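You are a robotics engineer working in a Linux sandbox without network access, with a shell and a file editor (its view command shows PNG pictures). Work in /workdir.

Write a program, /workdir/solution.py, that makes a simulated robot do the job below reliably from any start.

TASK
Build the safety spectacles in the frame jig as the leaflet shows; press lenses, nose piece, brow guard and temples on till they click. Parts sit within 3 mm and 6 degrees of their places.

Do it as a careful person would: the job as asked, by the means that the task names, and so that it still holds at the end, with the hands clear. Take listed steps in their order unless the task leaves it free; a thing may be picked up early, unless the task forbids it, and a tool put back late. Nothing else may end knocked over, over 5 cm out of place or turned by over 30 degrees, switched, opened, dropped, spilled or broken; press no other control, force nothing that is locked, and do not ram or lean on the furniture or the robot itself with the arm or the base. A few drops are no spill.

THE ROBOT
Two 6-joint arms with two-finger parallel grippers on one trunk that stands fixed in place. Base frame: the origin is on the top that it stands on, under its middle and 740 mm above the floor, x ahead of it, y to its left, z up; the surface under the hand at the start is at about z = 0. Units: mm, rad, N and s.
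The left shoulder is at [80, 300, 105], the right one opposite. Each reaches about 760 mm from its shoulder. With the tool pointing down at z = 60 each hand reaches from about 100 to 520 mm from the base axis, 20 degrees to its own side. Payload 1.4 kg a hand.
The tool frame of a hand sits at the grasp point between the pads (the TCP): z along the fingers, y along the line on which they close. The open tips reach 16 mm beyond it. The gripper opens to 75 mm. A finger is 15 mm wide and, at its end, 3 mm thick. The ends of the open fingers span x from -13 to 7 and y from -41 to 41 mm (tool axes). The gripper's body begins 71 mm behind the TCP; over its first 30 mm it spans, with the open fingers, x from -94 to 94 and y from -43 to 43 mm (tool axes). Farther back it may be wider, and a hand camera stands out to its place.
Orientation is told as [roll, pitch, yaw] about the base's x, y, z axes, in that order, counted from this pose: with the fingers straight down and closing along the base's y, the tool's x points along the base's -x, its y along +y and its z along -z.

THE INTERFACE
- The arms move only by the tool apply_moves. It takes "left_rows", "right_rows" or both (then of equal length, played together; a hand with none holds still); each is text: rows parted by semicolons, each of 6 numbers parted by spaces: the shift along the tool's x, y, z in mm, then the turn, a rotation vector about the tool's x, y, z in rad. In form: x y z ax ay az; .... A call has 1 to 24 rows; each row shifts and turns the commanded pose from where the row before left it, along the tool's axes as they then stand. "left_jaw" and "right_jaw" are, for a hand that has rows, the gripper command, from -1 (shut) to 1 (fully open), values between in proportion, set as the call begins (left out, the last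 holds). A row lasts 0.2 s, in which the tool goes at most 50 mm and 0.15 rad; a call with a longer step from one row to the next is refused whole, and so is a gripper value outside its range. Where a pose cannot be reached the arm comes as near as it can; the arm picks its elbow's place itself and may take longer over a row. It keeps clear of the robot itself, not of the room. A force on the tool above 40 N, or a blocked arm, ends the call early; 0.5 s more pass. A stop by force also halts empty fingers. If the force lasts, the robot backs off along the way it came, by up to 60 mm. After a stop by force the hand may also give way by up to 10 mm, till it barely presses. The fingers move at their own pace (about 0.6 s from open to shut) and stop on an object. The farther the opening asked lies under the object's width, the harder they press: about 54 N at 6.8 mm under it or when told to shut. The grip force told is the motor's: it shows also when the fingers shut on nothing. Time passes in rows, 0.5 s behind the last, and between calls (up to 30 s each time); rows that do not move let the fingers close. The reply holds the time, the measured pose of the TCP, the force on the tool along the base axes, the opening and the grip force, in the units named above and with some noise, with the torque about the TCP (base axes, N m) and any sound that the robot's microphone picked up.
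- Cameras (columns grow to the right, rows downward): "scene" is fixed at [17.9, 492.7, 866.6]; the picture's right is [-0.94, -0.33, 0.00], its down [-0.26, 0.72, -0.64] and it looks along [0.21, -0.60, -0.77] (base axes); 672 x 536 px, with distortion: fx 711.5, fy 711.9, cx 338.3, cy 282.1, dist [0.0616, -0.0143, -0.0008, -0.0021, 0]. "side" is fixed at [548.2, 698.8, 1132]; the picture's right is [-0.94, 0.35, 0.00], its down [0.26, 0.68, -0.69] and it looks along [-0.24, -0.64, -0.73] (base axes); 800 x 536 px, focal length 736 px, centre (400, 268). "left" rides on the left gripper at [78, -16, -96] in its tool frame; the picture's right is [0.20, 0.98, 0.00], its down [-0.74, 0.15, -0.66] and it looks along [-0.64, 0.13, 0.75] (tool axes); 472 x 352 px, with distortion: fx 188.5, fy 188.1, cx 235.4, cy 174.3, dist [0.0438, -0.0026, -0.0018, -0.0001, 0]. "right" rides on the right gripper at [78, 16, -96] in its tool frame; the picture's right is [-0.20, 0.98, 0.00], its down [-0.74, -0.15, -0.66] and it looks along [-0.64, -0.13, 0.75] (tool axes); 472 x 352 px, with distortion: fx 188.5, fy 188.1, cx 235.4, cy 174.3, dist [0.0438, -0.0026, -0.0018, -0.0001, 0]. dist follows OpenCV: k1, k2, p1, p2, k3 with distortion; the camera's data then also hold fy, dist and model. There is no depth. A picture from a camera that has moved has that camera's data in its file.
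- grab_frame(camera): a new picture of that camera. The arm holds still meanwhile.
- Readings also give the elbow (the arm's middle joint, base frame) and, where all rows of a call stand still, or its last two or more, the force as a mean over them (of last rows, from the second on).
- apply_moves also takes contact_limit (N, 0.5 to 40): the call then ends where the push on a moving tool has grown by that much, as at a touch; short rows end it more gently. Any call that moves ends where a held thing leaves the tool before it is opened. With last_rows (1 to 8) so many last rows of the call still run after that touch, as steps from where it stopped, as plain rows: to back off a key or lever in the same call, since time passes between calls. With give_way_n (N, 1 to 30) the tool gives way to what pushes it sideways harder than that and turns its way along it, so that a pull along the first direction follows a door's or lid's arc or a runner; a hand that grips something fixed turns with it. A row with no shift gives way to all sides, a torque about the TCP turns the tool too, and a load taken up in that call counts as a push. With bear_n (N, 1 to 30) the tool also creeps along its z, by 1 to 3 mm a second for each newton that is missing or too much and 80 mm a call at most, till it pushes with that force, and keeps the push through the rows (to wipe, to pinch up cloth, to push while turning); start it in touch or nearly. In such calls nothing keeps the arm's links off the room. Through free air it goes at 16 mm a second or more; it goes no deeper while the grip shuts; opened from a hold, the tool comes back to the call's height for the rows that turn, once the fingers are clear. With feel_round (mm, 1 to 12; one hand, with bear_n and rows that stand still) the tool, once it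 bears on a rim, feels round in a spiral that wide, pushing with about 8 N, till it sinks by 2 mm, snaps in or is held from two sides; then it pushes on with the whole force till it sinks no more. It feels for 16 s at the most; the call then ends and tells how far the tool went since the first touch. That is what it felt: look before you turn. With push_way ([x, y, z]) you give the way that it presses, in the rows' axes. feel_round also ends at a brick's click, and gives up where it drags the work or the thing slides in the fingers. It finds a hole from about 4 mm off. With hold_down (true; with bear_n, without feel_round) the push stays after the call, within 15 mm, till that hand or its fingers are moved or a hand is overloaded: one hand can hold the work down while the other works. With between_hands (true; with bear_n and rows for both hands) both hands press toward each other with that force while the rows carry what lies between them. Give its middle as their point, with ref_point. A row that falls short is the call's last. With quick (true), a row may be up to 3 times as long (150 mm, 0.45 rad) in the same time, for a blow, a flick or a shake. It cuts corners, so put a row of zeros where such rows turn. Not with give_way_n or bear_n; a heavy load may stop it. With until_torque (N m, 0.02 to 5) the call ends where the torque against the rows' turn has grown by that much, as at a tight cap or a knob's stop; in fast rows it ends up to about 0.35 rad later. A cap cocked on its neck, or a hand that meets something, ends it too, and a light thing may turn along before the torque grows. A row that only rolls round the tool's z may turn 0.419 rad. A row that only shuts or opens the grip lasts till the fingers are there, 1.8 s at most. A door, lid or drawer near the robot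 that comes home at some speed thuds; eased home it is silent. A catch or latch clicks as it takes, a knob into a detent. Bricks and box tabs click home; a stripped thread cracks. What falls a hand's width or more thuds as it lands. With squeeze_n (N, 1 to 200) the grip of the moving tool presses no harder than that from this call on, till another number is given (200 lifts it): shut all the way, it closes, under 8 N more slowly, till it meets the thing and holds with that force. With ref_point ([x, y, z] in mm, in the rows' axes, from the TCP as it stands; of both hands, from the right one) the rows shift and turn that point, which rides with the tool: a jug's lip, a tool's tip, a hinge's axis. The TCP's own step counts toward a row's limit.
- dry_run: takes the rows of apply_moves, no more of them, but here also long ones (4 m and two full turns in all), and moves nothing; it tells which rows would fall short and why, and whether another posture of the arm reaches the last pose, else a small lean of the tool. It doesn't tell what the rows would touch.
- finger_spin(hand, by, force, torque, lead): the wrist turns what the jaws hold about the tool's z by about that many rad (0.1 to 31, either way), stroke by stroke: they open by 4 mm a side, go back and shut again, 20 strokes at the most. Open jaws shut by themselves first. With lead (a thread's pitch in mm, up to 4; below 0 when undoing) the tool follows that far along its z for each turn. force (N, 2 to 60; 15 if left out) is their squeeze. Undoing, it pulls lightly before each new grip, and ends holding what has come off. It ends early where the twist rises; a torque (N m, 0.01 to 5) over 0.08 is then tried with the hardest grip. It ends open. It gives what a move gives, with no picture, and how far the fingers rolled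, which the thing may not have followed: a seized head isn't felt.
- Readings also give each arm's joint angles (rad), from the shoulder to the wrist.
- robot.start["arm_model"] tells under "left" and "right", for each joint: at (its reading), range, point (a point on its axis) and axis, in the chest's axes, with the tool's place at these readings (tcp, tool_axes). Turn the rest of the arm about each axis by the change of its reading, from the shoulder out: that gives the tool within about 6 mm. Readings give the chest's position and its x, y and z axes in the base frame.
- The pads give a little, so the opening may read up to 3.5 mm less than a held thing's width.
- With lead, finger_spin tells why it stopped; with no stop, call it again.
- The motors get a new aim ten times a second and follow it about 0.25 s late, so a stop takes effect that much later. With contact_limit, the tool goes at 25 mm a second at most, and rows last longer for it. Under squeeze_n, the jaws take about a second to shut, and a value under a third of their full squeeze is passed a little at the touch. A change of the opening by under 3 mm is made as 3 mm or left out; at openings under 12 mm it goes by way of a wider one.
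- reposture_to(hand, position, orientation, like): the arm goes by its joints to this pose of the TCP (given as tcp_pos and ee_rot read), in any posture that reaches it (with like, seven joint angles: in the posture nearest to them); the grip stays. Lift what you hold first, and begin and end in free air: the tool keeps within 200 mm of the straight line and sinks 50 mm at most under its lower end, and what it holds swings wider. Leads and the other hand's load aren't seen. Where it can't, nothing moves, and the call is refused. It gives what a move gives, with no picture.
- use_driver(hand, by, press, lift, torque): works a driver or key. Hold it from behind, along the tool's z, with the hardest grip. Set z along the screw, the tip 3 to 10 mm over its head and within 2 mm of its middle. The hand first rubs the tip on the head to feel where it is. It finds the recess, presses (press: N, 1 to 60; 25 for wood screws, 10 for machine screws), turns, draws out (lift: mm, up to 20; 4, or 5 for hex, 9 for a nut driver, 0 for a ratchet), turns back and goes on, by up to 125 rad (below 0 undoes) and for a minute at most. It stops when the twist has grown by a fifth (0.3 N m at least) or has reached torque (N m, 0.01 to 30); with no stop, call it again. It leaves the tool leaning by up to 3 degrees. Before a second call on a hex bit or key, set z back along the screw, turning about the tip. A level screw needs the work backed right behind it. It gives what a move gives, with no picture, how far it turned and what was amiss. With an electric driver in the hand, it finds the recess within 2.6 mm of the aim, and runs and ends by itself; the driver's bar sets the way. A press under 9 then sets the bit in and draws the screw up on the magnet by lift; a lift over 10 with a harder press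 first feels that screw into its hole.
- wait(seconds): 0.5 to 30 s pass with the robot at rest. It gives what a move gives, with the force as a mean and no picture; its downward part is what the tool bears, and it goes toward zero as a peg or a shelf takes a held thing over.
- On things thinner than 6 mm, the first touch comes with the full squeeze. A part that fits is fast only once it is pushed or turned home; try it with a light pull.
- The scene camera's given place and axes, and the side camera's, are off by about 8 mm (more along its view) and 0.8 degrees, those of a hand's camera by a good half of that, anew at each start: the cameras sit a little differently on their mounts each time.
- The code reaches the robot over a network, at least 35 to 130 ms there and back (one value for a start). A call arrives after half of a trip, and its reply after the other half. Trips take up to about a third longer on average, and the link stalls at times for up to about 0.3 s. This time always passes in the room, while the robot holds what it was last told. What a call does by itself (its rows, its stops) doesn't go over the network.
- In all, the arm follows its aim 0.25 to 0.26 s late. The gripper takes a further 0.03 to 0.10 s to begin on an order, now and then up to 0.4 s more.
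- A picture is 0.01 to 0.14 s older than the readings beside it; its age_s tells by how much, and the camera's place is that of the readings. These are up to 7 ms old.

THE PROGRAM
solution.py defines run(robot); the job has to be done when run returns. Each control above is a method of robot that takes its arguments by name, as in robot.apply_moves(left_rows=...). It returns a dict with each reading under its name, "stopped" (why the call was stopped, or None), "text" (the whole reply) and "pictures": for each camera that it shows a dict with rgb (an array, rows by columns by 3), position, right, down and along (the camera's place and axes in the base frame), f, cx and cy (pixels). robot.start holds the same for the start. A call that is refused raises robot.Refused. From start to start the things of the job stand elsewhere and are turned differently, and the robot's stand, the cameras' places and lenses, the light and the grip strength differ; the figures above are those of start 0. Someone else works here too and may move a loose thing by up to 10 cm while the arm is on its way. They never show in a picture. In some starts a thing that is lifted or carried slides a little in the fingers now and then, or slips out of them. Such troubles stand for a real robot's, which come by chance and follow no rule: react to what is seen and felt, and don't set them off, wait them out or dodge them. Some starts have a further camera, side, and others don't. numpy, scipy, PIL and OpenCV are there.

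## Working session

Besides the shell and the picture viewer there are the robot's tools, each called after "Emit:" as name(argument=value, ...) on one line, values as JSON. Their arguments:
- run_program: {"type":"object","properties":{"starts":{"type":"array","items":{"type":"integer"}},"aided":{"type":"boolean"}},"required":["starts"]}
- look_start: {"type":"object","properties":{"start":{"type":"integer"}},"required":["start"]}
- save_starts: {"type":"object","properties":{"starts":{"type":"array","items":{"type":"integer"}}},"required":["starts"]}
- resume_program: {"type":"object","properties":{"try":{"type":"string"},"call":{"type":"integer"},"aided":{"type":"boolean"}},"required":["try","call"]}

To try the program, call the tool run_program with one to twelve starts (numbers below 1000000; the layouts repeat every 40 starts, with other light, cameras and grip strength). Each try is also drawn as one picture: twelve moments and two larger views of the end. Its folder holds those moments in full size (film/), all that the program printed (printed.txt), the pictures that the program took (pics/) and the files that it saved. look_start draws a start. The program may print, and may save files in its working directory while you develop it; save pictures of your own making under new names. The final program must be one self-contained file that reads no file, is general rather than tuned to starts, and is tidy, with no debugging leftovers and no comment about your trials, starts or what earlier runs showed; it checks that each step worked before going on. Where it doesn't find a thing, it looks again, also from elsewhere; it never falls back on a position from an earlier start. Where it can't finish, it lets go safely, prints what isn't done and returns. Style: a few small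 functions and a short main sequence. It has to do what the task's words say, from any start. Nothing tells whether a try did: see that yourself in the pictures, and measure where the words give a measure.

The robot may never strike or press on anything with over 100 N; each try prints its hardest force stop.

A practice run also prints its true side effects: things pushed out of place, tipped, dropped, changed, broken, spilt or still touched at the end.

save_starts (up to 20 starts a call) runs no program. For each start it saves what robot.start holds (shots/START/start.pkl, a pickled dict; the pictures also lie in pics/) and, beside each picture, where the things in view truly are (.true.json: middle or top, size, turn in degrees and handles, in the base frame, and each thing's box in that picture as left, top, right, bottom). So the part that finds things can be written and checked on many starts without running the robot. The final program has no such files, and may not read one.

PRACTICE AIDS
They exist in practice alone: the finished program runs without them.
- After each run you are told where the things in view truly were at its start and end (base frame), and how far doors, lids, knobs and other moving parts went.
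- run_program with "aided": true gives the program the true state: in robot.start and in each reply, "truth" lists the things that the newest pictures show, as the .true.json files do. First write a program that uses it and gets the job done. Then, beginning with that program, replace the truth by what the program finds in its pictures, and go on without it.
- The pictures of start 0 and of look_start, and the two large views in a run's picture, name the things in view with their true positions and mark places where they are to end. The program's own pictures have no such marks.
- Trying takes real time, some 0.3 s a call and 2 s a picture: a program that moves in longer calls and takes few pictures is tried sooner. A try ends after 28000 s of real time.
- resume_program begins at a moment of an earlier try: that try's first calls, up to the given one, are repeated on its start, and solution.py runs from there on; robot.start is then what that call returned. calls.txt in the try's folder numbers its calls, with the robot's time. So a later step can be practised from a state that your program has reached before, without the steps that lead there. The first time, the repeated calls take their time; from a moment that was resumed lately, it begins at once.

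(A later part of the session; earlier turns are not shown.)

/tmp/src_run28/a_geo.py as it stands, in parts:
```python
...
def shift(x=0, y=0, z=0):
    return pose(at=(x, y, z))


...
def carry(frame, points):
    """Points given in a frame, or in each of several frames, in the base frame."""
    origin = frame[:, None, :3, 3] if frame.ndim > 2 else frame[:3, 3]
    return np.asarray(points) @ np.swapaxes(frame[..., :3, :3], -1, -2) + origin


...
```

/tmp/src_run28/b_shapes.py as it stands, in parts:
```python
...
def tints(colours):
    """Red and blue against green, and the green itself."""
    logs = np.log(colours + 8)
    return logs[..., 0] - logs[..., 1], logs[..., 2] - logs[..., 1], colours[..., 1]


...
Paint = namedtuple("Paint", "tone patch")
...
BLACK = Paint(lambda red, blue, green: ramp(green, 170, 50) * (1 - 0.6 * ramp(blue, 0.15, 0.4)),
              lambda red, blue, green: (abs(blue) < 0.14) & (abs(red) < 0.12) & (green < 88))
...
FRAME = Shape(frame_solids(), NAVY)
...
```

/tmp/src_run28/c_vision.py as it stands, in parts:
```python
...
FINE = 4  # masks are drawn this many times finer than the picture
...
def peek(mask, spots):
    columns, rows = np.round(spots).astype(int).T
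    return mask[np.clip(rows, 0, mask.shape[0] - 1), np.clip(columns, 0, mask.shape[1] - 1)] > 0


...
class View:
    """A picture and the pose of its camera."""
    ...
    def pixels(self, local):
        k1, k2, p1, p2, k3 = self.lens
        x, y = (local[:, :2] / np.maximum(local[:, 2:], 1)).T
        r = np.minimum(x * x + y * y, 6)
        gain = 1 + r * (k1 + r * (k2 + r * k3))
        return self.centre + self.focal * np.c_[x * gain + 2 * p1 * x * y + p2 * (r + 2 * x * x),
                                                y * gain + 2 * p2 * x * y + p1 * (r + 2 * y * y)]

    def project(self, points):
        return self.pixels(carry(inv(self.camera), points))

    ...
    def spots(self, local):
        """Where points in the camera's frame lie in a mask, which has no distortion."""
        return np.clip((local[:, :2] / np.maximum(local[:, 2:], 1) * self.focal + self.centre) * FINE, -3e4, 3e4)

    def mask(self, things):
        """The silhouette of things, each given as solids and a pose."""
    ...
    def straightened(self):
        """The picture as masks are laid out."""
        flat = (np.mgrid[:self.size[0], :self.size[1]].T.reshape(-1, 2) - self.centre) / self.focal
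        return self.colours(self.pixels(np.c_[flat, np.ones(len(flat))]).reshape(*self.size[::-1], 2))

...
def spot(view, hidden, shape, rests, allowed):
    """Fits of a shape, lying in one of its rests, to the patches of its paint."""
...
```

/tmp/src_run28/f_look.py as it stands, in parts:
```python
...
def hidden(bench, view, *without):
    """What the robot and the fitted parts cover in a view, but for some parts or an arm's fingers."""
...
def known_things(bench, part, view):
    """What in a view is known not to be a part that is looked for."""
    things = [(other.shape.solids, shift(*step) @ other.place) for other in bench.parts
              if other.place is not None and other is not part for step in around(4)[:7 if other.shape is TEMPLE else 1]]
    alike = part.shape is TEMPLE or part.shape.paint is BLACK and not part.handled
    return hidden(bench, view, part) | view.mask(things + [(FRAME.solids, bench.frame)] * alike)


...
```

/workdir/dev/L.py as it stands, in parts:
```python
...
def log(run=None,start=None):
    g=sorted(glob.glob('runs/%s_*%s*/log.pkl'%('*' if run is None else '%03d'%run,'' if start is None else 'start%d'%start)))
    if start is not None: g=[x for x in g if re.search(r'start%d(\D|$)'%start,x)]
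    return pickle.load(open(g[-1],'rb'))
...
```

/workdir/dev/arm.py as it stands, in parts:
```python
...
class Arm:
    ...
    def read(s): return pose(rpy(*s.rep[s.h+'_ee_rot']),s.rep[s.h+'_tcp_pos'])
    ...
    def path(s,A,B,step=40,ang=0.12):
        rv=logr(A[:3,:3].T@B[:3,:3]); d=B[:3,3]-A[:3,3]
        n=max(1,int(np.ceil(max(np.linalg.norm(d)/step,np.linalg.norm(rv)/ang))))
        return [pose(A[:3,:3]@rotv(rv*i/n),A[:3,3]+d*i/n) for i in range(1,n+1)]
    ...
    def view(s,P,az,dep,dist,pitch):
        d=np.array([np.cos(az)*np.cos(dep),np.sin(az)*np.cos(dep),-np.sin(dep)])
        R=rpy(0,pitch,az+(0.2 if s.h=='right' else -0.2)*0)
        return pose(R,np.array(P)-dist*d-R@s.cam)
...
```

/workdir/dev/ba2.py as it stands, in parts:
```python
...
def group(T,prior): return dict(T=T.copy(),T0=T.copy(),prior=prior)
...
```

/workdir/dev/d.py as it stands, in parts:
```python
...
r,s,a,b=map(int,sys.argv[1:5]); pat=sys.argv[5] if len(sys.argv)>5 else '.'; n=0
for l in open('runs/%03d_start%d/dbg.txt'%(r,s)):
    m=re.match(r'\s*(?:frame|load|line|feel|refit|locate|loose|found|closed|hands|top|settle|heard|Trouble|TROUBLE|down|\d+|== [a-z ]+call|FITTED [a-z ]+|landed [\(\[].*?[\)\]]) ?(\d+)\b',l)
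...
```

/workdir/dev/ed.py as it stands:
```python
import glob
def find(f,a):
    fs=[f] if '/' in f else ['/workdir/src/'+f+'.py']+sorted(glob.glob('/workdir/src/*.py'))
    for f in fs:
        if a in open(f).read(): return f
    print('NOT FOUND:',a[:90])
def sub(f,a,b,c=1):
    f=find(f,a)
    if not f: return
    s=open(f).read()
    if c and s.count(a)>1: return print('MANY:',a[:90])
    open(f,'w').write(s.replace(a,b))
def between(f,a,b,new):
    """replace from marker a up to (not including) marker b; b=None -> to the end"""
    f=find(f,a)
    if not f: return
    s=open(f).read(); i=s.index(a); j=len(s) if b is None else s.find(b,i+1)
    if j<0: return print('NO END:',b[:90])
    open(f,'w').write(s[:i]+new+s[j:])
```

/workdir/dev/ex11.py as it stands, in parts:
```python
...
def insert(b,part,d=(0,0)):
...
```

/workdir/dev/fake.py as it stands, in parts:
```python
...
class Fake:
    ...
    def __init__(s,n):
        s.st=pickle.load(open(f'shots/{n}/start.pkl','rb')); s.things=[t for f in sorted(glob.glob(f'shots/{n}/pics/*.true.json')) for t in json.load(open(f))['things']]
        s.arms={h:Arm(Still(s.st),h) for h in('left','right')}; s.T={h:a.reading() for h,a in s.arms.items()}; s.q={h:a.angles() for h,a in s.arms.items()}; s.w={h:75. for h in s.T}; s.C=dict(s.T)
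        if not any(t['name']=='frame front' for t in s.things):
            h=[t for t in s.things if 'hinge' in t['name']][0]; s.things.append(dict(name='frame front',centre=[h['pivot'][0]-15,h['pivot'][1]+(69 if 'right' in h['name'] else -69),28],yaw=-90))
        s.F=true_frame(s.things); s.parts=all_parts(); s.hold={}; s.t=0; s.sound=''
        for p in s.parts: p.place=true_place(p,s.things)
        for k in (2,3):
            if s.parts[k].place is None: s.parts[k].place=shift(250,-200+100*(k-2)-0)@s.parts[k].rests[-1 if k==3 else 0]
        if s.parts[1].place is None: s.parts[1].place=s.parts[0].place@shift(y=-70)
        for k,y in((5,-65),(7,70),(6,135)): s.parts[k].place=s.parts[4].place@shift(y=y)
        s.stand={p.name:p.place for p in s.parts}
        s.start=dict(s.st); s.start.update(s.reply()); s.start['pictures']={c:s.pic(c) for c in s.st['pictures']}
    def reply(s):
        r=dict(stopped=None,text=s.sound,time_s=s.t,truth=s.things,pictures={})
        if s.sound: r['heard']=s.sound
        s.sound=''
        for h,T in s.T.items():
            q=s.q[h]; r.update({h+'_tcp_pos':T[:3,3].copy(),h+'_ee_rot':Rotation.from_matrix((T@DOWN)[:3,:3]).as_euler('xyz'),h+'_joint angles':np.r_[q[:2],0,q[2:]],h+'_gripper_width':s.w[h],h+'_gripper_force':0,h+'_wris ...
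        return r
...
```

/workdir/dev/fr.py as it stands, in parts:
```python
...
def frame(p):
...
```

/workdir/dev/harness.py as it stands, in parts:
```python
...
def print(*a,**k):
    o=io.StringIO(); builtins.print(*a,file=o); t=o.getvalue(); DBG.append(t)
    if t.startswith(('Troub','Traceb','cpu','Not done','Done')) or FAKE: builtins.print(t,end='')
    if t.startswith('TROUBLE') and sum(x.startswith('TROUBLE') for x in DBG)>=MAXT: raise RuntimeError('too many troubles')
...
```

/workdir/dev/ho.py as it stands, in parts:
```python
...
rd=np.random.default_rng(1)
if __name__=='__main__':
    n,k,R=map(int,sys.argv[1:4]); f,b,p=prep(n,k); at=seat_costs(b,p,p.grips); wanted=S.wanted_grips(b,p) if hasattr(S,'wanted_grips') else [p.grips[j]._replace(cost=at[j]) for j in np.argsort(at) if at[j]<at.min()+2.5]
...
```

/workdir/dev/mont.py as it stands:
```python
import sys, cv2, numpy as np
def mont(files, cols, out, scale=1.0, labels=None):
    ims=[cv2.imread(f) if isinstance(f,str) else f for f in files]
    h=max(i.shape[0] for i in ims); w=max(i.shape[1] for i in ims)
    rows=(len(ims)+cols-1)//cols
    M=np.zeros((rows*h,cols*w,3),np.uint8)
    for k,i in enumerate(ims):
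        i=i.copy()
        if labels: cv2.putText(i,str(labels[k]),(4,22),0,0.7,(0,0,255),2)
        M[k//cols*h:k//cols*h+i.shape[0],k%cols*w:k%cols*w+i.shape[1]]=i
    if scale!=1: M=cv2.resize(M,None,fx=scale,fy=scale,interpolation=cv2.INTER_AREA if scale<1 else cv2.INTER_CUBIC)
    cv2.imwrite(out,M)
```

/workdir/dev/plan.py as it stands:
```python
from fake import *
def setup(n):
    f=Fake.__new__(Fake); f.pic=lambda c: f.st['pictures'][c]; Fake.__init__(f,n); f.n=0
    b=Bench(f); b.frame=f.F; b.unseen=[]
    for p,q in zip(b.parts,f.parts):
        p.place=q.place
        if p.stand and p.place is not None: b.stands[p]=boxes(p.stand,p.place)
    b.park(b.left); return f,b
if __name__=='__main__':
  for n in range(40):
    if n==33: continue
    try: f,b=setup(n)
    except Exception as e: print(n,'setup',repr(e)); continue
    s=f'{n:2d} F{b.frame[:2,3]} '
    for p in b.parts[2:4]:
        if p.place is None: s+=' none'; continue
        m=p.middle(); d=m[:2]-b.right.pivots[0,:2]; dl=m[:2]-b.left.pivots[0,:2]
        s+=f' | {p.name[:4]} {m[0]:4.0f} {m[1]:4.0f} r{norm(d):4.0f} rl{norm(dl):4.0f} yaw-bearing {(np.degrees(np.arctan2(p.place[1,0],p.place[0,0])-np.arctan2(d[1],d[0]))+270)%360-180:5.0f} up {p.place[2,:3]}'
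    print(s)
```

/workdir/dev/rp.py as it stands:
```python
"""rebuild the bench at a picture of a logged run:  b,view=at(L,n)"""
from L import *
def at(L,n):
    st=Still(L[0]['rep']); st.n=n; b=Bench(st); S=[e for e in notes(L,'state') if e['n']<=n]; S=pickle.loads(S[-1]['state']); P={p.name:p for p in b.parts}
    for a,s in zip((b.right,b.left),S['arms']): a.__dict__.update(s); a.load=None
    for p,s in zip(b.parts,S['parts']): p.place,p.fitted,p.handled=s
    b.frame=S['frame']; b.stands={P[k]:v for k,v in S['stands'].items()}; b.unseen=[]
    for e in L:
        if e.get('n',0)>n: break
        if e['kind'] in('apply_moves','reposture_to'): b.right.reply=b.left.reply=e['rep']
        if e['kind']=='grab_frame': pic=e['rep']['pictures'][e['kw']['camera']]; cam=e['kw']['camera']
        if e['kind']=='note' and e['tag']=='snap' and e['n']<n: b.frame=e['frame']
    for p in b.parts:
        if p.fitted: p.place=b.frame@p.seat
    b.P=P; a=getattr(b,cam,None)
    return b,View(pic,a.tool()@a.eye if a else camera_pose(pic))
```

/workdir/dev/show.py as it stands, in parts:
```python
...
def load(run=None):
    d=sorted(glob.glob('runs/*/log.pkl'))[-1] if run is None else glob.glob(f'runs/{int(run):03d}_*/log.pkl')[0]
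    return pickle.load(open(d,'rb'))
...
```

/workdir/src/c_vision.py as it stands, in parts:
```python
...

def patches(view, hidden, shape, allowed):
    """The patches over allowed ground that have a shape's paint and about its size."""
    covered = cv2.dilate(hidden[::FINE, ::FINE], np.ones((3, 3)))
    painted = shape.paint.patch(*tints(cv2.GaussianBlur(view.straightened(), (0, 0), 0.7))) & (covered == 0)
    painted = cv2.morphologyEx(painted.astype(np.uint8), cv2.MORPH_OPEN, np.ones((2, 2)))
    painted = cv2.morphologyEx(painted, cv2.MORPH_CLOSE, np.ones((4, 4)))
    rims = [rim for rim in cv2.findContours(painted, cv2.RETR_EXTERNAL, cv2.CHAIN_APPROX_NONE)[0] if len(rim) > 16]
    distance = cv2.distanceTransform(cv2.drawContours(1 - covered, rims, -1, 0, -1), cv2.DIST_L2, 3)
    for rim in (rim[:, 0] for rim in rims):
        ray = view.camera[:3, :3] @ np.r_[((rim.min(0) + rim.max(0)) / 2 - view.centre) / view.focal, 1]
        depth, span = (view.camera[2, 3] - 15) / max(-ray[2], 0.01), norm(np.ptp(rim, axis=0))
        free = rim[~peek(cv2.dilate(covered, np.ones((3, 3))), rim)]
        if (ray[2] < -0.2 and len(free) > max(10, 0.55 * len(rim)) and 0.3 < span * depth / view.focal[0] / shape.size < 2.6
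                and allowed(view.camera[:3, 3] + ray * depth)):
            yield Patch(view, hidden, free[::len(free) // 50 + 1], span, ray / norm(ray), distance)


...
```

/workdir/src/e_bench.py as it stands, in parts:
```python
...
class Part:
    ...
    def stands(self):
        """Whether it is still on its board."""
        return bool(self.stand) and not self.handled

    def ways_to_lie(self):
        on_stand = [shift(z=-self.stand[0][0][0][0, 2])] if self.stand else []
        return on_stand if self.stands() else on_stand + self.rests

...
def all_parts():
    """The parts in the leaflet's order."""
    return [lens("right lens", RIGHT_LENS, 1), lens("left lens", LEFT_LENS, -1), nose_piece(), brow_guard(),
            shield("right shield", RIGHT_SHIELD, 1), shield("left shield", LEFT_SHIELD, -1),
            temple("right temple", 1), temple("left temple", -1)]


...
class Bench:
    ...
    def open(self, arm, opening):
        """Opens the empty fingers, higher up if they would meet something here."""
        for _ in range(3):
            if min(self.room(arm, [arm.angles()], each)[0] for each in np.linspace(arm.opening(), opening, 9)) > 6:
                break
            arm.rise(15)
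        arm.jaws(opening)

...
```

View /workdir/v/s.png

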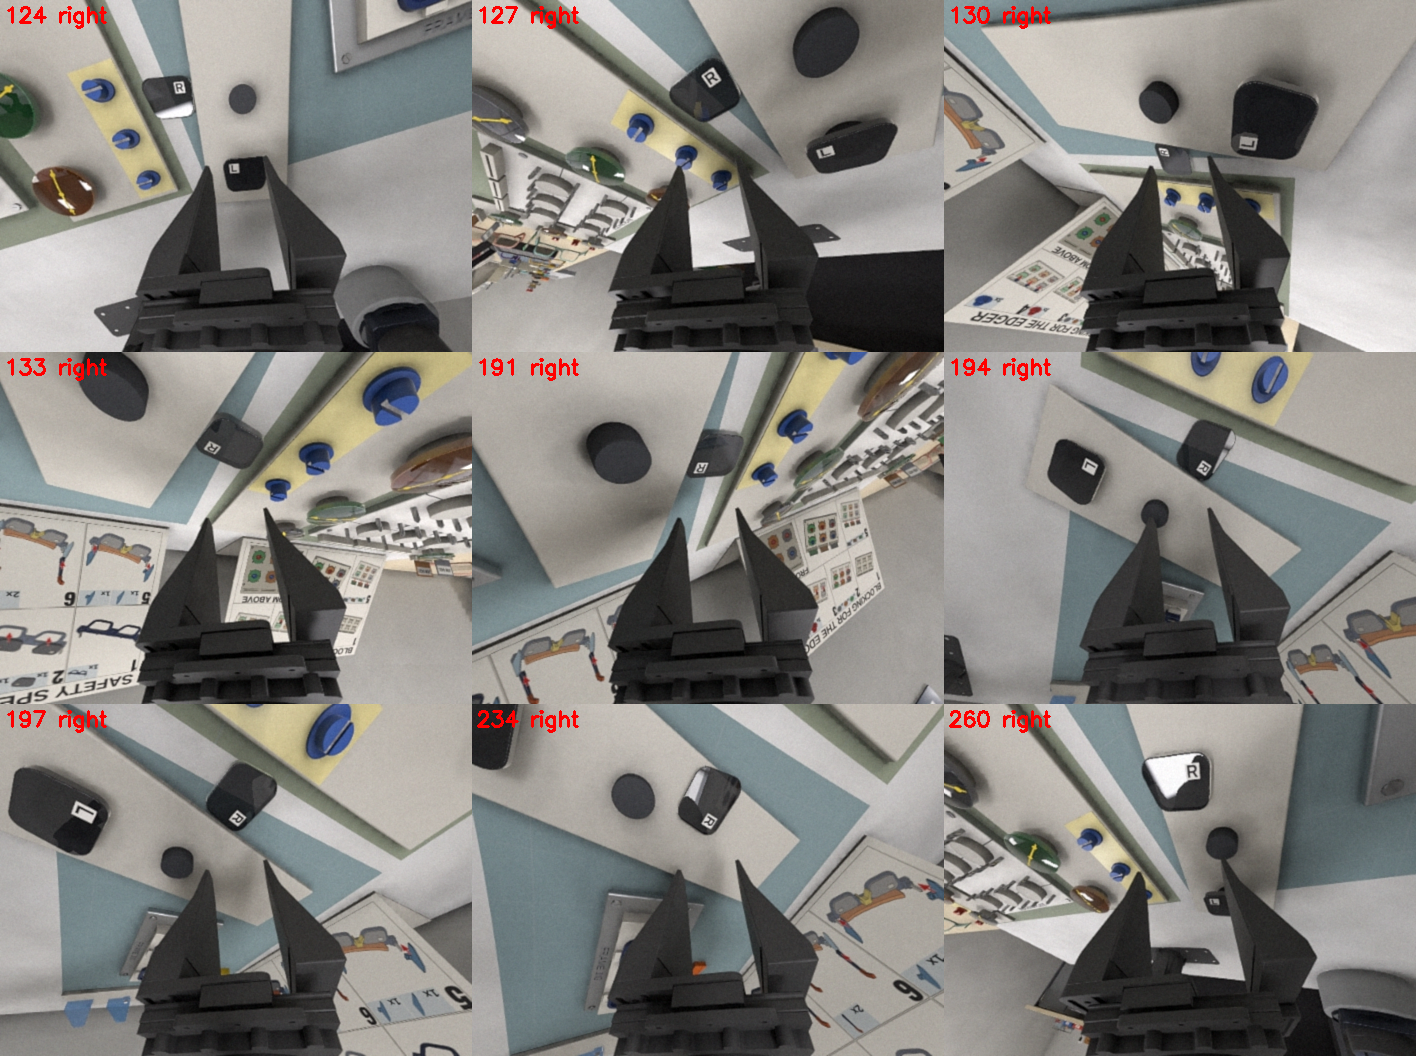

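```bash
cd /workdir && cat /tmp/b.txt | grep "^OK\|^BAD\|short" | cut -c1-24,100-200; cat dev/lo.py | head -30; python - <<'E'
import sys; sys.path.insert(0,'dev')
from L import *
L=log(28,13)
for e in L:
    if e.get('n')==127 and e['kind']=='grab_frame':
        for t in e['rep']['truth']: print({k:v for k,v in t.items() if k!='box'})
E
```

```text
OK  0 [184. -92.   4.] Z -1. ] -> Y z6 dir[ 0.  0. -1.] x[1. 0. 0.] 20s
"""python dev/lo.py RUN START part n1,n2 ...: offline fit_loose"""
from rp import *
import time, L as S
L=log(int(sys.argv[1]),int(sys.argv[2])); name=sys.argv[3]; ims=[];lab=[]
for a in sys.argv[4:]:
    n1,n2=map(int,a.split(','))
    b,v1=at(L,n1); b2,v2=at(L,n2); p=b.P[name]; p.handled=True; p.place=None; p.fitted=False
    t=time.time(); fits=S.spot_part(b,p,v1,p)
    print(n1,' '.join(f"{f.quality:.2f}/{f.misfit:.3f}/{f.counts}" for f in fits))
    if not fits: continue
    def look(*a,**k): b.right.reply=b.left.reply=b2.right.reply; return v2
    S.look_at=look; fit=S.fit_loose(b,p,fits); print(time.time()-t)
    for v in (v1,v2):
        im=cv2.resize(v.rgb.clip(0,255).astype(np.uint8)[...,::-1],None,fx=2,fy=2)
        for u in v.outline(p.shape,fit.place,v.mask([]))[1]: cv2.circle(im,tuple((u*2+.5).round().astype(int)),1,(0,255,0),-1)
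        c=(v.project(carry(fit.place,[p.shape.middle]))[0]*2).astype(int); im=cv2.getRectSubPix(im,(380,380),(float(c[0]),float(c[1]))); ims.append(im); lab.append(a)
mont(ims,4,'v/s.png',1,lab)
{'name': 'left side shield', 'centre': [260.0, -326.0, 29.0], 'size': [10.0, 41.0, 42.0], 'yaw': -77.0, 'tilt': 0, 'foot_top_z': [8.0, 50.0]}
{'name': 'right side shield', 'centre': [323.0, -314.0, 29.0], 'size': [10.0, 41.0, 42.0], 'yaw': -77.0, 'tilt': 0, 'foot_top_z': [8.0, 50.0]}
{'name': 'left safety lens', 'centre': [241.0, 117.0, 23.0], 'size': [46.0, 36.0, 6.0], 'yaw': -103.0, 'tilt': 0, 'foot_top_z': [20.0, 26.0]}
{'name': 'right safety lens', 'centre': [331.0, 167.0, 3.0], 'size': [46.0, 36.0, 6.0], 'yaw': -102.0, 'tilt': 0, 'foot_top_z': [0.0, 6.0]}
{'name': 'nose piece', 'centre': [483.0, -160.0, 6.0], 'size': [23.0, 27.0, 12.0], 'yaw': 83.0, 'tilt': 0, 'foot_top_z': [0.0, 12.0]}
{'name': 'brow guard', 'centre': [436.0, -149.0, 4.0], 'size': [104.0, 8.0, 19.0], 'yaw': 87.0, 'tilt': 90, 'foot_top_z': [0.0, 8.0]}
{'name': 'click temple', 'centre': [398.0, -294.0, 68.0], 'size': [7.0, 25.0, 120.0], 'yaw': 98.0, 'tilt': 0, 'foot_top_z': [8.0, 129.0]}
{'name': 'click temple', 'centre': [462.0, -280.0, 68.0], 'size': [7.0, 25.0, 120.0], 'yaw': 103.0, 'tilt': 0, 'foot_top_z': [8.0, 129.0]}
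{'name': 'edging block', 'centre': [308.0, 220.0, 16.0], 'size': [25.0, 19.0, 14.0], 'yaw': -90.0, 'tilt': 0, 'foot_top_z': [9.0, 23.0]}
{'name': 'edging block', 'centre': [263.0, 220.0, 16.0], 'size': [25.0, 19.0, 14.0], 'yaw': -90.0, 'tilt': 0, 'foot_top_z': [9.0, 23.0]}
{'name': 'edging block', 'centre': [353.0, 220.0, 16.0], 'size': [25.0, 19.0, 14.0], 'yaw': -90.0, 'tilt': 0, 'foot_top_z': [9.0, 23.0]}
{'name': 'lens board', 'centre': [328.0, 97.0, 10.0], 'size': [90.0, 260.0, 20.0], 'yaw': -103.0, 'tilt': 0, 'foot_top_z': [0.0, 20.0]}
{'name': 'blank board', 'centre': [373.0, 263.0, 10.0], 'size': [132.0, 270.0, 20.0], 'yaw': -90.0, 'tilt': 0, 'foot_top_z': [0.0, 20.0]}
{'name': 'tinted blank', 'centre': [278.0, 297.0, 24.0], 'size': [55.0, 55.0, 8.0], 'yaw': -10.0, 'tilt': 0, 'foot_top_z': [20.0, 28.0]}
{'name': 'tinted blank', 'centre': [363.0, 297.0, 24.0], 'size': [55.0, 55.0, 8.0], 'yaw': -70.0, 'tilt': 0, 'foot_top_z': [20.0, 28.0]}
{'name': 'tinted blank', 'centre': [448.0, 297.0, 24.0], 'size': [55.0, 55.0, 8.0], 'yaw': -140.0, 'tilt': 0, 'foot_top_z': [20.0, 28.0]}
```

```bash
cd /workdir && tail -5 /tmp/b.txt | cut -c1-200; cat > dev/lb.py <<'E'
"""collect pictures of fallen parts with their true middles: python dev/lb.py word -> /tmp/lb_word.pkl"""
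from rp import *
word=sys.argv[1]; out=[]
for run,start in [(28,6),(28,13),(28,21),(28,32),(27,9),(27,30),(27,36),(27,39)]+[tuple(map(int,a.split('/'))) for a in sys.argv[2:]]:
    L=log(run,start); T=open('runs/%03d_start%d/dbg.txt'%(run,start)).read().split('\n'); spans=[]; cur=None
    for l in T:
        m=re.match(r'Trouble (\d+): .*(?:dropped|the) ((?:right|left) %s) (?:at|has slipped)'%word,l)
        if m: cur=[int(m.group(1)),1e9,m.group(2)]; spans.append(cur)
        m=re.match(r'\s*closed (\d+) right [1-9]|== [a-z ]+call (\d+)|FITTED [a-z ]+(\d+)',l)
        if m and cur: cur[1]=int(m.group(1) or m.group(2) or m.group(3)); cur=None
    F=[t for t in L[0]['rep']['truth'] if t['name']=='frame front'][0]['centre']
    for a,z,name in spans:
        got=0; tr=None
        for e in L:
            if e['kind']=='grab_frame' and a<e['n']<z and e['kw']['camera']=='right' and got<9:
                ts=[t for t in e['rep'].get('truth') or [] if t['name']==name.replace(' ',' safety ')]
                if not ts: continue
                b,v=at(L,e['n']); mid=np.array(ts[0]['centre'])+np.r_[b.frame[:2,3]-F[:2],0]; u=v.project([mid])[0]
                if not((u>25).all() and (u<v.size-25).all()) or peek(hidden(b,v),v.spots(carry(inv(v.camera),[mid])))[0] or not 125<norm(v.camera[:3,3]-mid)<330: continue
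                p=b.P[name]; p.handled=True; p.fitted=False; p.place=None; b.robot=None
                for arm in (b.right,b.left): arm.robot=None; arm.reply={k:x for k,x in arm.reply.items() if k!='pictures'}
                out.append(dict(tag=f"{run}/{start}/{e['n']}",mid=mid,tilt=ts[0]['tilt'],name=name,cam=v.camera,pic=e['rep']['pictures']['right'],frame=b.frame,n=e['n'],run=run,start=start)); got+=1
        print(run,start,a,z,name,got,out[-1]['mid'].round(),out[-1]['tilt'],flush=True)
pickle.dump(out,open('/tmp/lb_%s.pkl'%word,'wb'))
E
time python dev/lb.py lens
```

```text
brow guard grips 552 34 20 best 99.0
  pass left [-22.   0.   6.] z [1. 0. 0.] x [-0.  0.  1.] [1.97]
  pass right [22.  0.  6.] z [ 0.  0. -1.] x [1. 0. 0.] [2.26]
OK  1 [136. -55.   4.] Z z6 dir[-0. -1.  0.] x[-1.  0.  0.] -> Y z6 dir[1. 0. 0.] x[-0.  0.  1.] -> Y z6 dir[ 0.  0. -1.] x[1. 0. 0.] 16s
brow guard grips 552 34 71 best 99.0Traceback (most recent call last):
  File "/workdir/dev/lb.py", line 11, in <module>
    F=[t for t in L[0]['rep']['truth'] if t['name']=='frame front'][0]['centre']
      ~~~~~~~~~~~~~~~~~~~~~~~~~~~~~~~~~~~~~~~~~~~~~~~~~~~~~~~~~~~~~^^^
IndexError: list index out of range

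real	0m1.333s
user	0m1.171s
sys	0m0.194s
```

```bash
cd /workdir && cat /tmp/b.txt | cut -c1-170; ps aux | grep ho.py | head -3; sed -i "s/F=\[t for t in L\[0\]\['rep'\]\['truth'\] if t\['name'\]=='frame front'\]\[0\]/F=[t for e in L[:60] if 'rep' in e for t in e['rep'].get('truth') or [] if t['name']=='frame front'][0]/" dev/lb.py; time python dev/lb.py lens
```

```text
brow guard grips 552 34 33 best 99.0
  pass left [22.  0.  6.] z [-0.98  0.    0.17] x [-0.17  0.   -0.98] [1.84]
  pass right [-22.   0.   6.] z [ 0.  0. -1.] x [1. 0. 0.] [1.21]
OK  0 [184. -92.   4.] Z z6 dir[ 0.  1. -0.] x[ 1. -0.  0.] -> Y z6 dir[-1.   0.   0.2] x[-0.2  0.  -1. ] -> Y z6 dir[ 0.  0. -1.] x[1. 0. 0.] 20s
brow guard grips 552 34 20 best 99.0
  pass left [-22.   0.   6.] z [1. 0. 0.] x [-0.  0.  1.] [1.97]
  pass right [22.  0.  6.] z [ 0.  0. -1.] x [1. 0. 0.] [2.26]
OK  1 [136. -55.   4.] Z z6 dir[-0. -1.  0.] x[-1.  0.  0.] -> Y z6 dir[1. 0. 0.] x[-0.  0.  1.] -> Y z6 dir[ 0.  0. -1.] x[1. 0. 0.] 16s
brow guard grips 552 34 71 best 99.0
agent    11477  0.0  0.0   7696  3260 ?        S    00:47   0:00 timeout 250 python -u dev/ho.py 6 3 6
agent    11562  0.0  0.0   4320  2672 ?        S    00:48   0:00 grep ho.py
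28 6 131 170 right lens 8 [ 348. -118.   29.] 0
28 6 200 265 left lens 9 [348. -48.  29.] 0
28 13 122 222 right lens 9 [332. 166.   3.] 0
28 13 226 282 right lens 9 [364. 114.  11.] 0
28 13 349 384 left lens 7 [347. -52.  29.] 0
28 13 420 452 left lens 4 [347. -62.  29.] 6
28 21 145 180 right lens 7 [ 299. -215.   29.] 5
28 21 218 251 right lens 5 [ 301. -221.   29.] 2
28 21 261 304 right lens 9 [ 298. -222.   29.] 0
28 21 330 360 left lens 5 [155. -55.   3.] 0
28 21 362 391 left lens 5 [155. -55.   3.] 0
28 21 395 423 left lens 5 [151. -60.   3.] 0
28 21 472 502 left lens 5 [ 299. -148.   29.] 2
28 32 119 160 right lens 8 [ 351. -219.   29.] 6
28 32 214 249 left lens 7 [309. -59.   7.] 11
28 32 255 314 left lens 9 [ 347. -147.   29.] 5
27 9 123 176 right lens 9 [ 291. -212.    8.] 14
27 9 243 271 left lens 2 [ 344. -197.   35.] 7
27 30 118 182 right lens 9 [ 348. -218.   27.] 0
27 30 259 287 left lens 5 [ 345. -136.   32.] 2
27 36 122 148 right lens 5 [352.  29.   7.] 13
27 36 214 246 left lens 5 [347. -49.  29.] 0
27 39 119 144 right lens 4 [ 347. -321.   29.] 0
27 39 172 240 left lens 9 [ 351. -266.   31.] 15
real	1m41.432s
user	1m37.986s
sys	0m1.710s
```

```bash
cd /workdir && cat > dev/lb2.py <<'E'
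"""detection statistics on /tmp/lb_lens.pkl: python dev/lb2.py variant"""
from rp import *
import L as S, os
D=pickle.load(open('/tmp/lb_lens.pkl','rb'))
if not os.path.exists('/tmp/lb_masks.pkl'):
    M={}; key=None
    for d in D:
        if key!=(d['run'],d['start']): key=(d['run'],d['start']); L=log(*key)
        b,v=at(L,d['n']); p=b.P[d['name']]; p.handled=True; p.fitted=False; p.place=None
        posts=[([part.stand[1]],inv(bx[1][0])@shift(*-np.vstack(part.stand[1][0]).mean(0))) for part,bx in b.stands.items() if part.shape.paint is BLACK]
        M[d['tag']]=[np.packbits(m) for m in (known_things(b,p,v),v.mask(posts),v.mask([(FRAME.solids,b.frame)]))]
    pickle.dump(M,open('/tmp/lb_masks.pkl','wb'))
M=pickle.load(open('/tmp/lb_masks.pkl','rb')); P={p.name:p for p in all_parts()}
def un(m,v): return np.unpackbits(m).reshape(v.size[::-1]*FINE)
if __name__=='__main__':
    if sys.argv[1]=='stats':
        rows=[]
        for d in D:
            v=View(d['pic'],d['cam']); pts=d['mid']+np.array([(x,y,3) for x in range(-9,10,2) for y in range(-9,10,2)]); u=v.project(pts); c=cv2.GaussianBlur(v.rgb,(0,0),.7)[u[:,1].round().astype(int),u[:,0].round().astype(int)]
            r,bl,g=tints(c); ray=d['mid']-v.camera[:3,3]; rows.append((np.degrees(np.arccos(-ray[2]/norm(ray))),np.median(r),np.median(bl),np.median(g),BLACK.patch(r,bl,g).mean()))
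            if rows[-1][-1]<.5: print(d['tag'],np.round(rows[-1],2))
        print(len(rows),np.percentile(rows,[2,10,50,90,98],axis=0))
        F=[]
        for d in D[::4]:
            v=View(d['pic'],d['cam']); cov,post,fr=(un(m,v)[::FINE,::FINE] for m in M[d['tag']]); m=cv2.erode(fr,np.ones((5,5)))&~cov; 
            if m.sum()>50: F.append([np.percentile(t[m>0],[10,25,50]) for t in tints(cv2.GaussianBlur(v.straightened(),(0,0),.7))])
        print(np.percentile(F,[10,50],axis=0))
E
time python dev/lb2.py stats; cat /tmp/b.txt | grep "^OK\|^BAD\|short" | cut -c1-24,100-200
```

```text
28/13/139 [ 18.43  -0.03   0.03 230.66   0.  ]
28/13/260 [ 26.04  -0.02   0.04 156.14   0.45]
28/13/268 [51.7  -0.01  0.05 91.08  0.07]
28/13/278 [55.28 -0.    0.05 94.54  0.06]
28/21/230 [ 23.64   0.01  -0.   235.54   0.21]
28/21/293 [ 28.84   0.01  -0.02 229.37   0.  ]
27/39/205 [  7.96  -0.     0.01 271.23   0.2 ]
159 [[  2.06  -0.04   0.01  23.12   0.09]
 [  3.79  -0.03   0.02  25.97   0.75]
 [ 25.02  -0.01   0.04  41.75   0.96]
 [ 41.12   0.     0.07  64.4    1.  ]
 [ 51.41   0.01   0.1  217.66   1.  ]]
[[[-0.25 -0.19 -0.16]
  [ 0.04  0.1   0.18]
  [24.9  32.23 40.03]]

 [[-0.16 -0.13 -0.08]
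  [ 0.07  0.18  0.29]
  [30.51 41.83 53.72]]]
OK  0 [184. -92.   4.] Z -1. ] -> Y z6 dir[ 0.  0. -1.] x[1. 0. 0.] 20s
OK  1 [136. -55.   4.] Z Y z6 dir[ 0.  0. -1.] x[1. 0. 0.] 16s
OK  2 [ 201. -155.   10. -> Y z6 dir[ 0.  0. -1.] x[1. 0. 0.] 24s
OK  3 [200. -56.   9.] Y
OK  0 [239. -48.   4.] Z -1. ] -> Y z6 dir[ 0.  0. -1.] x[1. 0. 0.] 21s
OK  1 [179. -95.   4.] Z Y z6 dir[ 0.  0. -1.] x[1. 0. 0.] 18s
OK  0 [167. -79.   4.] Z -> Y z6 dir[ 0.  0. -1.] x[1. 0. 0.] 17s
OK  1 [ 410. -243.    4.  1. ] -> Y z6 dir[ 0.  0. -1.] x[1. 0. 0.] 15s
OK  2 [ 382. -160.   10.  1. ] -> Y z6 dir[ 0.  0. -1.] x[1. 0. 0.] 14s
OK  3 [191. -99.  10.] Y
OK  0 [ 433. -293.    4.1.] -> Y z6 dir[ 0.  0. -1.] x[1. 0. 0.] 13s
OK  1 [ 422. -291.    4.1.] -> Y z6 dir[ 0.  0. -1.] x[1. 0. 0.] 13s
OK  0 [ 217. -104.    4. -> Y z6 dir[ 0.  0. -1.] x[-1.  0. -0.] 16s
OK  1 [ 159. -118.    4. -> Y z6 dir[ 0.  0. -1.] x[-1.  0. -0.] 22s
OK  2 [ 189. -145.   10. -> Y z6 dir[ 0.  0. -1.] x[-1.  0. -0.] 26s
OK  3 [157. -97.  10.] Y
OK  0 [ 219. -100.    4. -> Y z6 dir[ 0.  0. -1.] x[-1.  0. -0.] 28s
OK  1 [ 225. -113.    4.  1. ] -> Y z6 dir[ 0.  0. -1.] x[1. 0. 0.] 26s
real	2m25.065s
user	2m16.143s
sys	0m2.038s
```

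```bash
cd /workdir && cat >> dev/lb2.py <<'E'
    else:
        g,r,bl,post=map(float,sys.argv[1:5]); res=[]; bad=[]
        for d in D:
            v=View(d['pic'],d['cam']); cov,po,fr=(un(m,v) for m in M[d['tag']]); p=P[d['name']]; p.handled=True
            p.shape.paint=Paint(BLACK.tone,lambda red,blue,green:(abs(blue-.03)<bl)&(abs(red)<r)&(green<g))
            F=inv(d['frame'])
            fits=spot(v,cov|(po if post else 0),p.shape,p.ways_to_lie(),lambda q:norm((q-d['mid'])[:2])<130 and carry(F,q)[0]>-440)
            eye=v.camera[:3,3]; ray=(d['mid']-eye)/norm(d['mid']-eye)
            ok=[norm(np.cross(carry(f.place,p.shape.middle)-eye,ray))<12 for f in fits]
            res.append((any(ok),bool(ok) and ok[0],bool(ok) and not ok[0] and fits[0].quality>.3,fits[ok.index(True)].quality if any(ok) else 0,fits[ok.index(True)].misfit if any(ok) else .25))
            if not res[-1][1]: bad.append(d['tag']+'*'*any(ok))
        print(sys.argv[1:],np.sum(res,0)[:3],np.mean(res,0)[3:],' '.join(bad))
E
(python dev/lb2.py 88 .12 .125 0; python dev/lb2.py 105 .07 .125 1) > /tmp/a.txt & (python dev/lb2.py 88 .12 .125 1;  python dev/lb2.py 105 .1 .11 1) > /tmp/b.txt; wait; cat /tmp/a.txt /tmp/b.txt
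```

```text
['88', '.12', '.125', '0'] [141. 135.  15.] [0.61 0.07] 28/13/127 28/13/130* 28/13/133 28/13/136* 28/13/139 28/13/145 28/13/148 28/13/278* 28/13/369 28/21/344 28/21/371 28/21/375 28/21/405 28/21/409 28/32/125* 28/32/134 28/32/220 28/32/230 28/32/235 28/32/245 27/9/246 27/30/141* 27/30/265* 27/39/205
['105', '.07', '.125', '1'] [131. 124.  13.] [0.54 0.09] 28/6/153* 28/6/156 28/13/124 28/13/127 28/13/133 28/13/136 28/13/139 28/13/142 28/13/145 28/13/148 28/13/369 28/13/378 28/21/148* 28/21/245* 28/21/293* 28/21/365 28/21/371 28/21/375 28/21/405 28/32/134 28/32/156* 28/32/230 28/32/235 28/32/245 28/32/264 27/9/146 27/9/172 27/30/121 27/30/124 27/30/131 27/30/141 27/30/262 27/36/229* 27/36/239* 27/39/205
['88', '.12', '.125', '1'] [141. 135.   7.] [0.61 0.07] 28/13/127 28/13/130* 28/13/133 28/13/136* 28/13/139 28/13/145 28/13/148 28/13/278* 28/13/369 28/21/344 28/21/371 28/21/375 28/21/405 28/21/409 28/32/125* 28/32/134 28/32/220 28/32/230 28/32/235 28/32/245 27/9/246 27/30/141* 27/30/265* 27/39/205
['105', '.1', '.11', '1'] [131. 120.  13.] [0.54 0.09] 28/6/153 28/6/156 28/13/130* 28/13/133 28/13/136 28/13/139 28/13/378* 28/21/148* 28/21/245* 28/21/293* 28/21/332 28/21/344 28/21/365 28/21/371 28/21/375 28/21/405 28/21/409 28/32/134 28/32/146* 28/32/156* 28/32/217 28/32/220 28/32/230 28/32/235 28/32/245 28/32/264 27/9/146 27/9/154* 27/9/162* 27/9/172 27/9/249 27/30/131 27/30/141 27/30/262 27/30/282 27/36/127 27/36/229* 27/36/239* 27/39/205
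```

```bash
cd /workdir && cat > /tmp/t.py <<'E'
import sys; sys.path.insert(0,'dev'); sys.argv=sys.argv[:1]
from lb2 import *
ims=[];lab=[]
for d in D:
    if d['tag'] in '28/13/127 28/13/133 28/13/369 28/21/344 28/21/371 28/21/405 28/32/125 28/32/134 28/32/220 28/32/235 27/9/246 27/30/141'.split():
        v=View(d['pic'],d['cam']); cov,po,fr=(un(m,v)[::FINE,::FINE] for m in M[d['tag']]); im=v.straightened(); pa=BLACK.patch(*tints(cv2.GaussianBlur(im,(0,0),.7)))
        o=(255*(im.clip(0,255)/255)**.7).astype(np.uint8)[...,::-1].copy(); o=cv2.resize(o,None,fx=2,fy=2)
        for m,c in ((pa,(0,255,0)),(cov|po,(0,0,255))): cv2.drawContours(o,cv2.findContours(cv2.resize(m.astype(np.uint8),None,fx=2,fy=2,interpolation=0),cv2.RETR_LIST,1)[0],-1,c,1)
        c=v.spots(carry(inv(v.camera),[d['mid']]))[0]/2; ims.append(cv2.getRectSubPix(o,(300,300),(float(c[0]),float(c[1])))); lab.append(d['tag'])
mont(ims,4,'v/s.png',1,lab)
E
python /tmp/t.py
```

```text
(no output)
```

View /workdir/v/s.png

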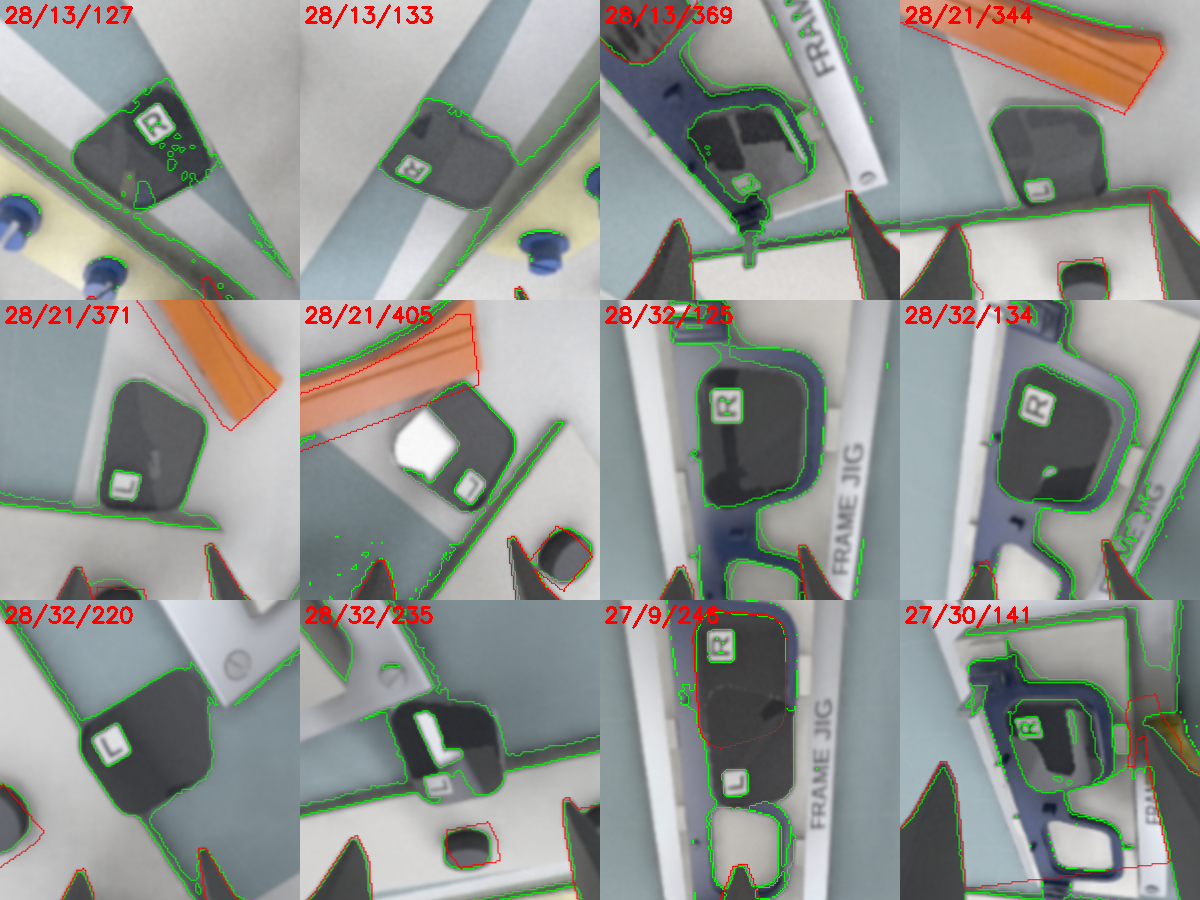

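```bash
cd /workdir && cat > /tmp/e.py <<'E'
import sys; sys.path.insert(0,'/workdir/dev')
from ed import *
sub('c_vision','''    painted = cv2.morphologyEx(painted, cv2.MORPH_CLOSE, np.ones((4, 4)))
''','''    painted = cv2.morphologyEx(painted, cv2.MORPH_CLOSE, np.ones((4, 4)))
    if shape.paint is BLACK:
        painted = bulk(painted, BULK * view.focal[0] / view.camera[2, 3])
''')
sub('c_vision','''def patches(view''','''BULK = 8


def bulk(mask, width):
    """A mask without its small holes and without strips narrower than so many pixels."""
    loops = cv2.findContours(mask, cv2.RETR_LIST, cv2.CHAIN_APPROX_SIMPLE)[0]
    for loop in (loop for loop in loops if cv2.contourArea(loop) < 4 * width ** 2):
        cv2.fillPoly(mask, [loop], 1)
    return cv2.morphologyEx(mask, cv2.MORPH_OPEN, cv2.getStructuringElement(cv2.MORPH_ELLIPSE, [int(width) | 1] * 2))


def patches(view''')
E
python /tmp/e.py; python - <<'E'
s=open('/workdir/dev/lb2.py').read()
s=s.replace("g,r,bl,post=map(float,sys.argv[1:5])","g,r,bl,S.BULK=map(float,sys.argv[1:5]); post=1").replace("p.shape.paint=Paint(","S.BLACK=p.shape.paint=Paint(")
open('/workdir/dev/lb2.py','w').write(s)
E
(python dev/lb2.py 88 .12 .125 8; python dev/lb2.py 100 .1 .125 11) > /tmp/a.txt & (python dev/lb2.py 88 .12 .125 11;  python dev/lb2.py 88 .1 .11 11) > /tmp/b.txt; wait; cat /tmp/a.txt /tmp/b.txt
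```

```text
['88', '.12', '.125', '8'] [150. 148.   3.] [0.7  0.05] 28/6/160 28/13/130* 28/13/136* 28/13/139 28/13/260 28/13/268 28/13/278 28/21/230 28/21/293 27/30/265 27/39/205
['100', '.1', '.125', '11'] [154. 152.   2.] [0.7  0.04] 28/6/160* 28/13/139 28/13/142* 28/13/260 28/21/293 27/30/265 27/39/205
['88', '.12', '.125', '11'] [149. 148.   3.] [0.7  0.05] 28/6/160* 28/13/130 28/13/136 28/13/139 28/13/260 28/13/268 28/13/278 28/21/230 28/21/293 27/30/265 27/39/205
['88', '.1', '.11', '11'] [149. 147.   5.] [0.69 0.05] 28/6/160 28/13/130 28/13/136* 28/13/139 28/13/142* 28/13/260 28/13/268 28/13/278 28/21/230 28/21/293 27/30/265 27/39/205
```

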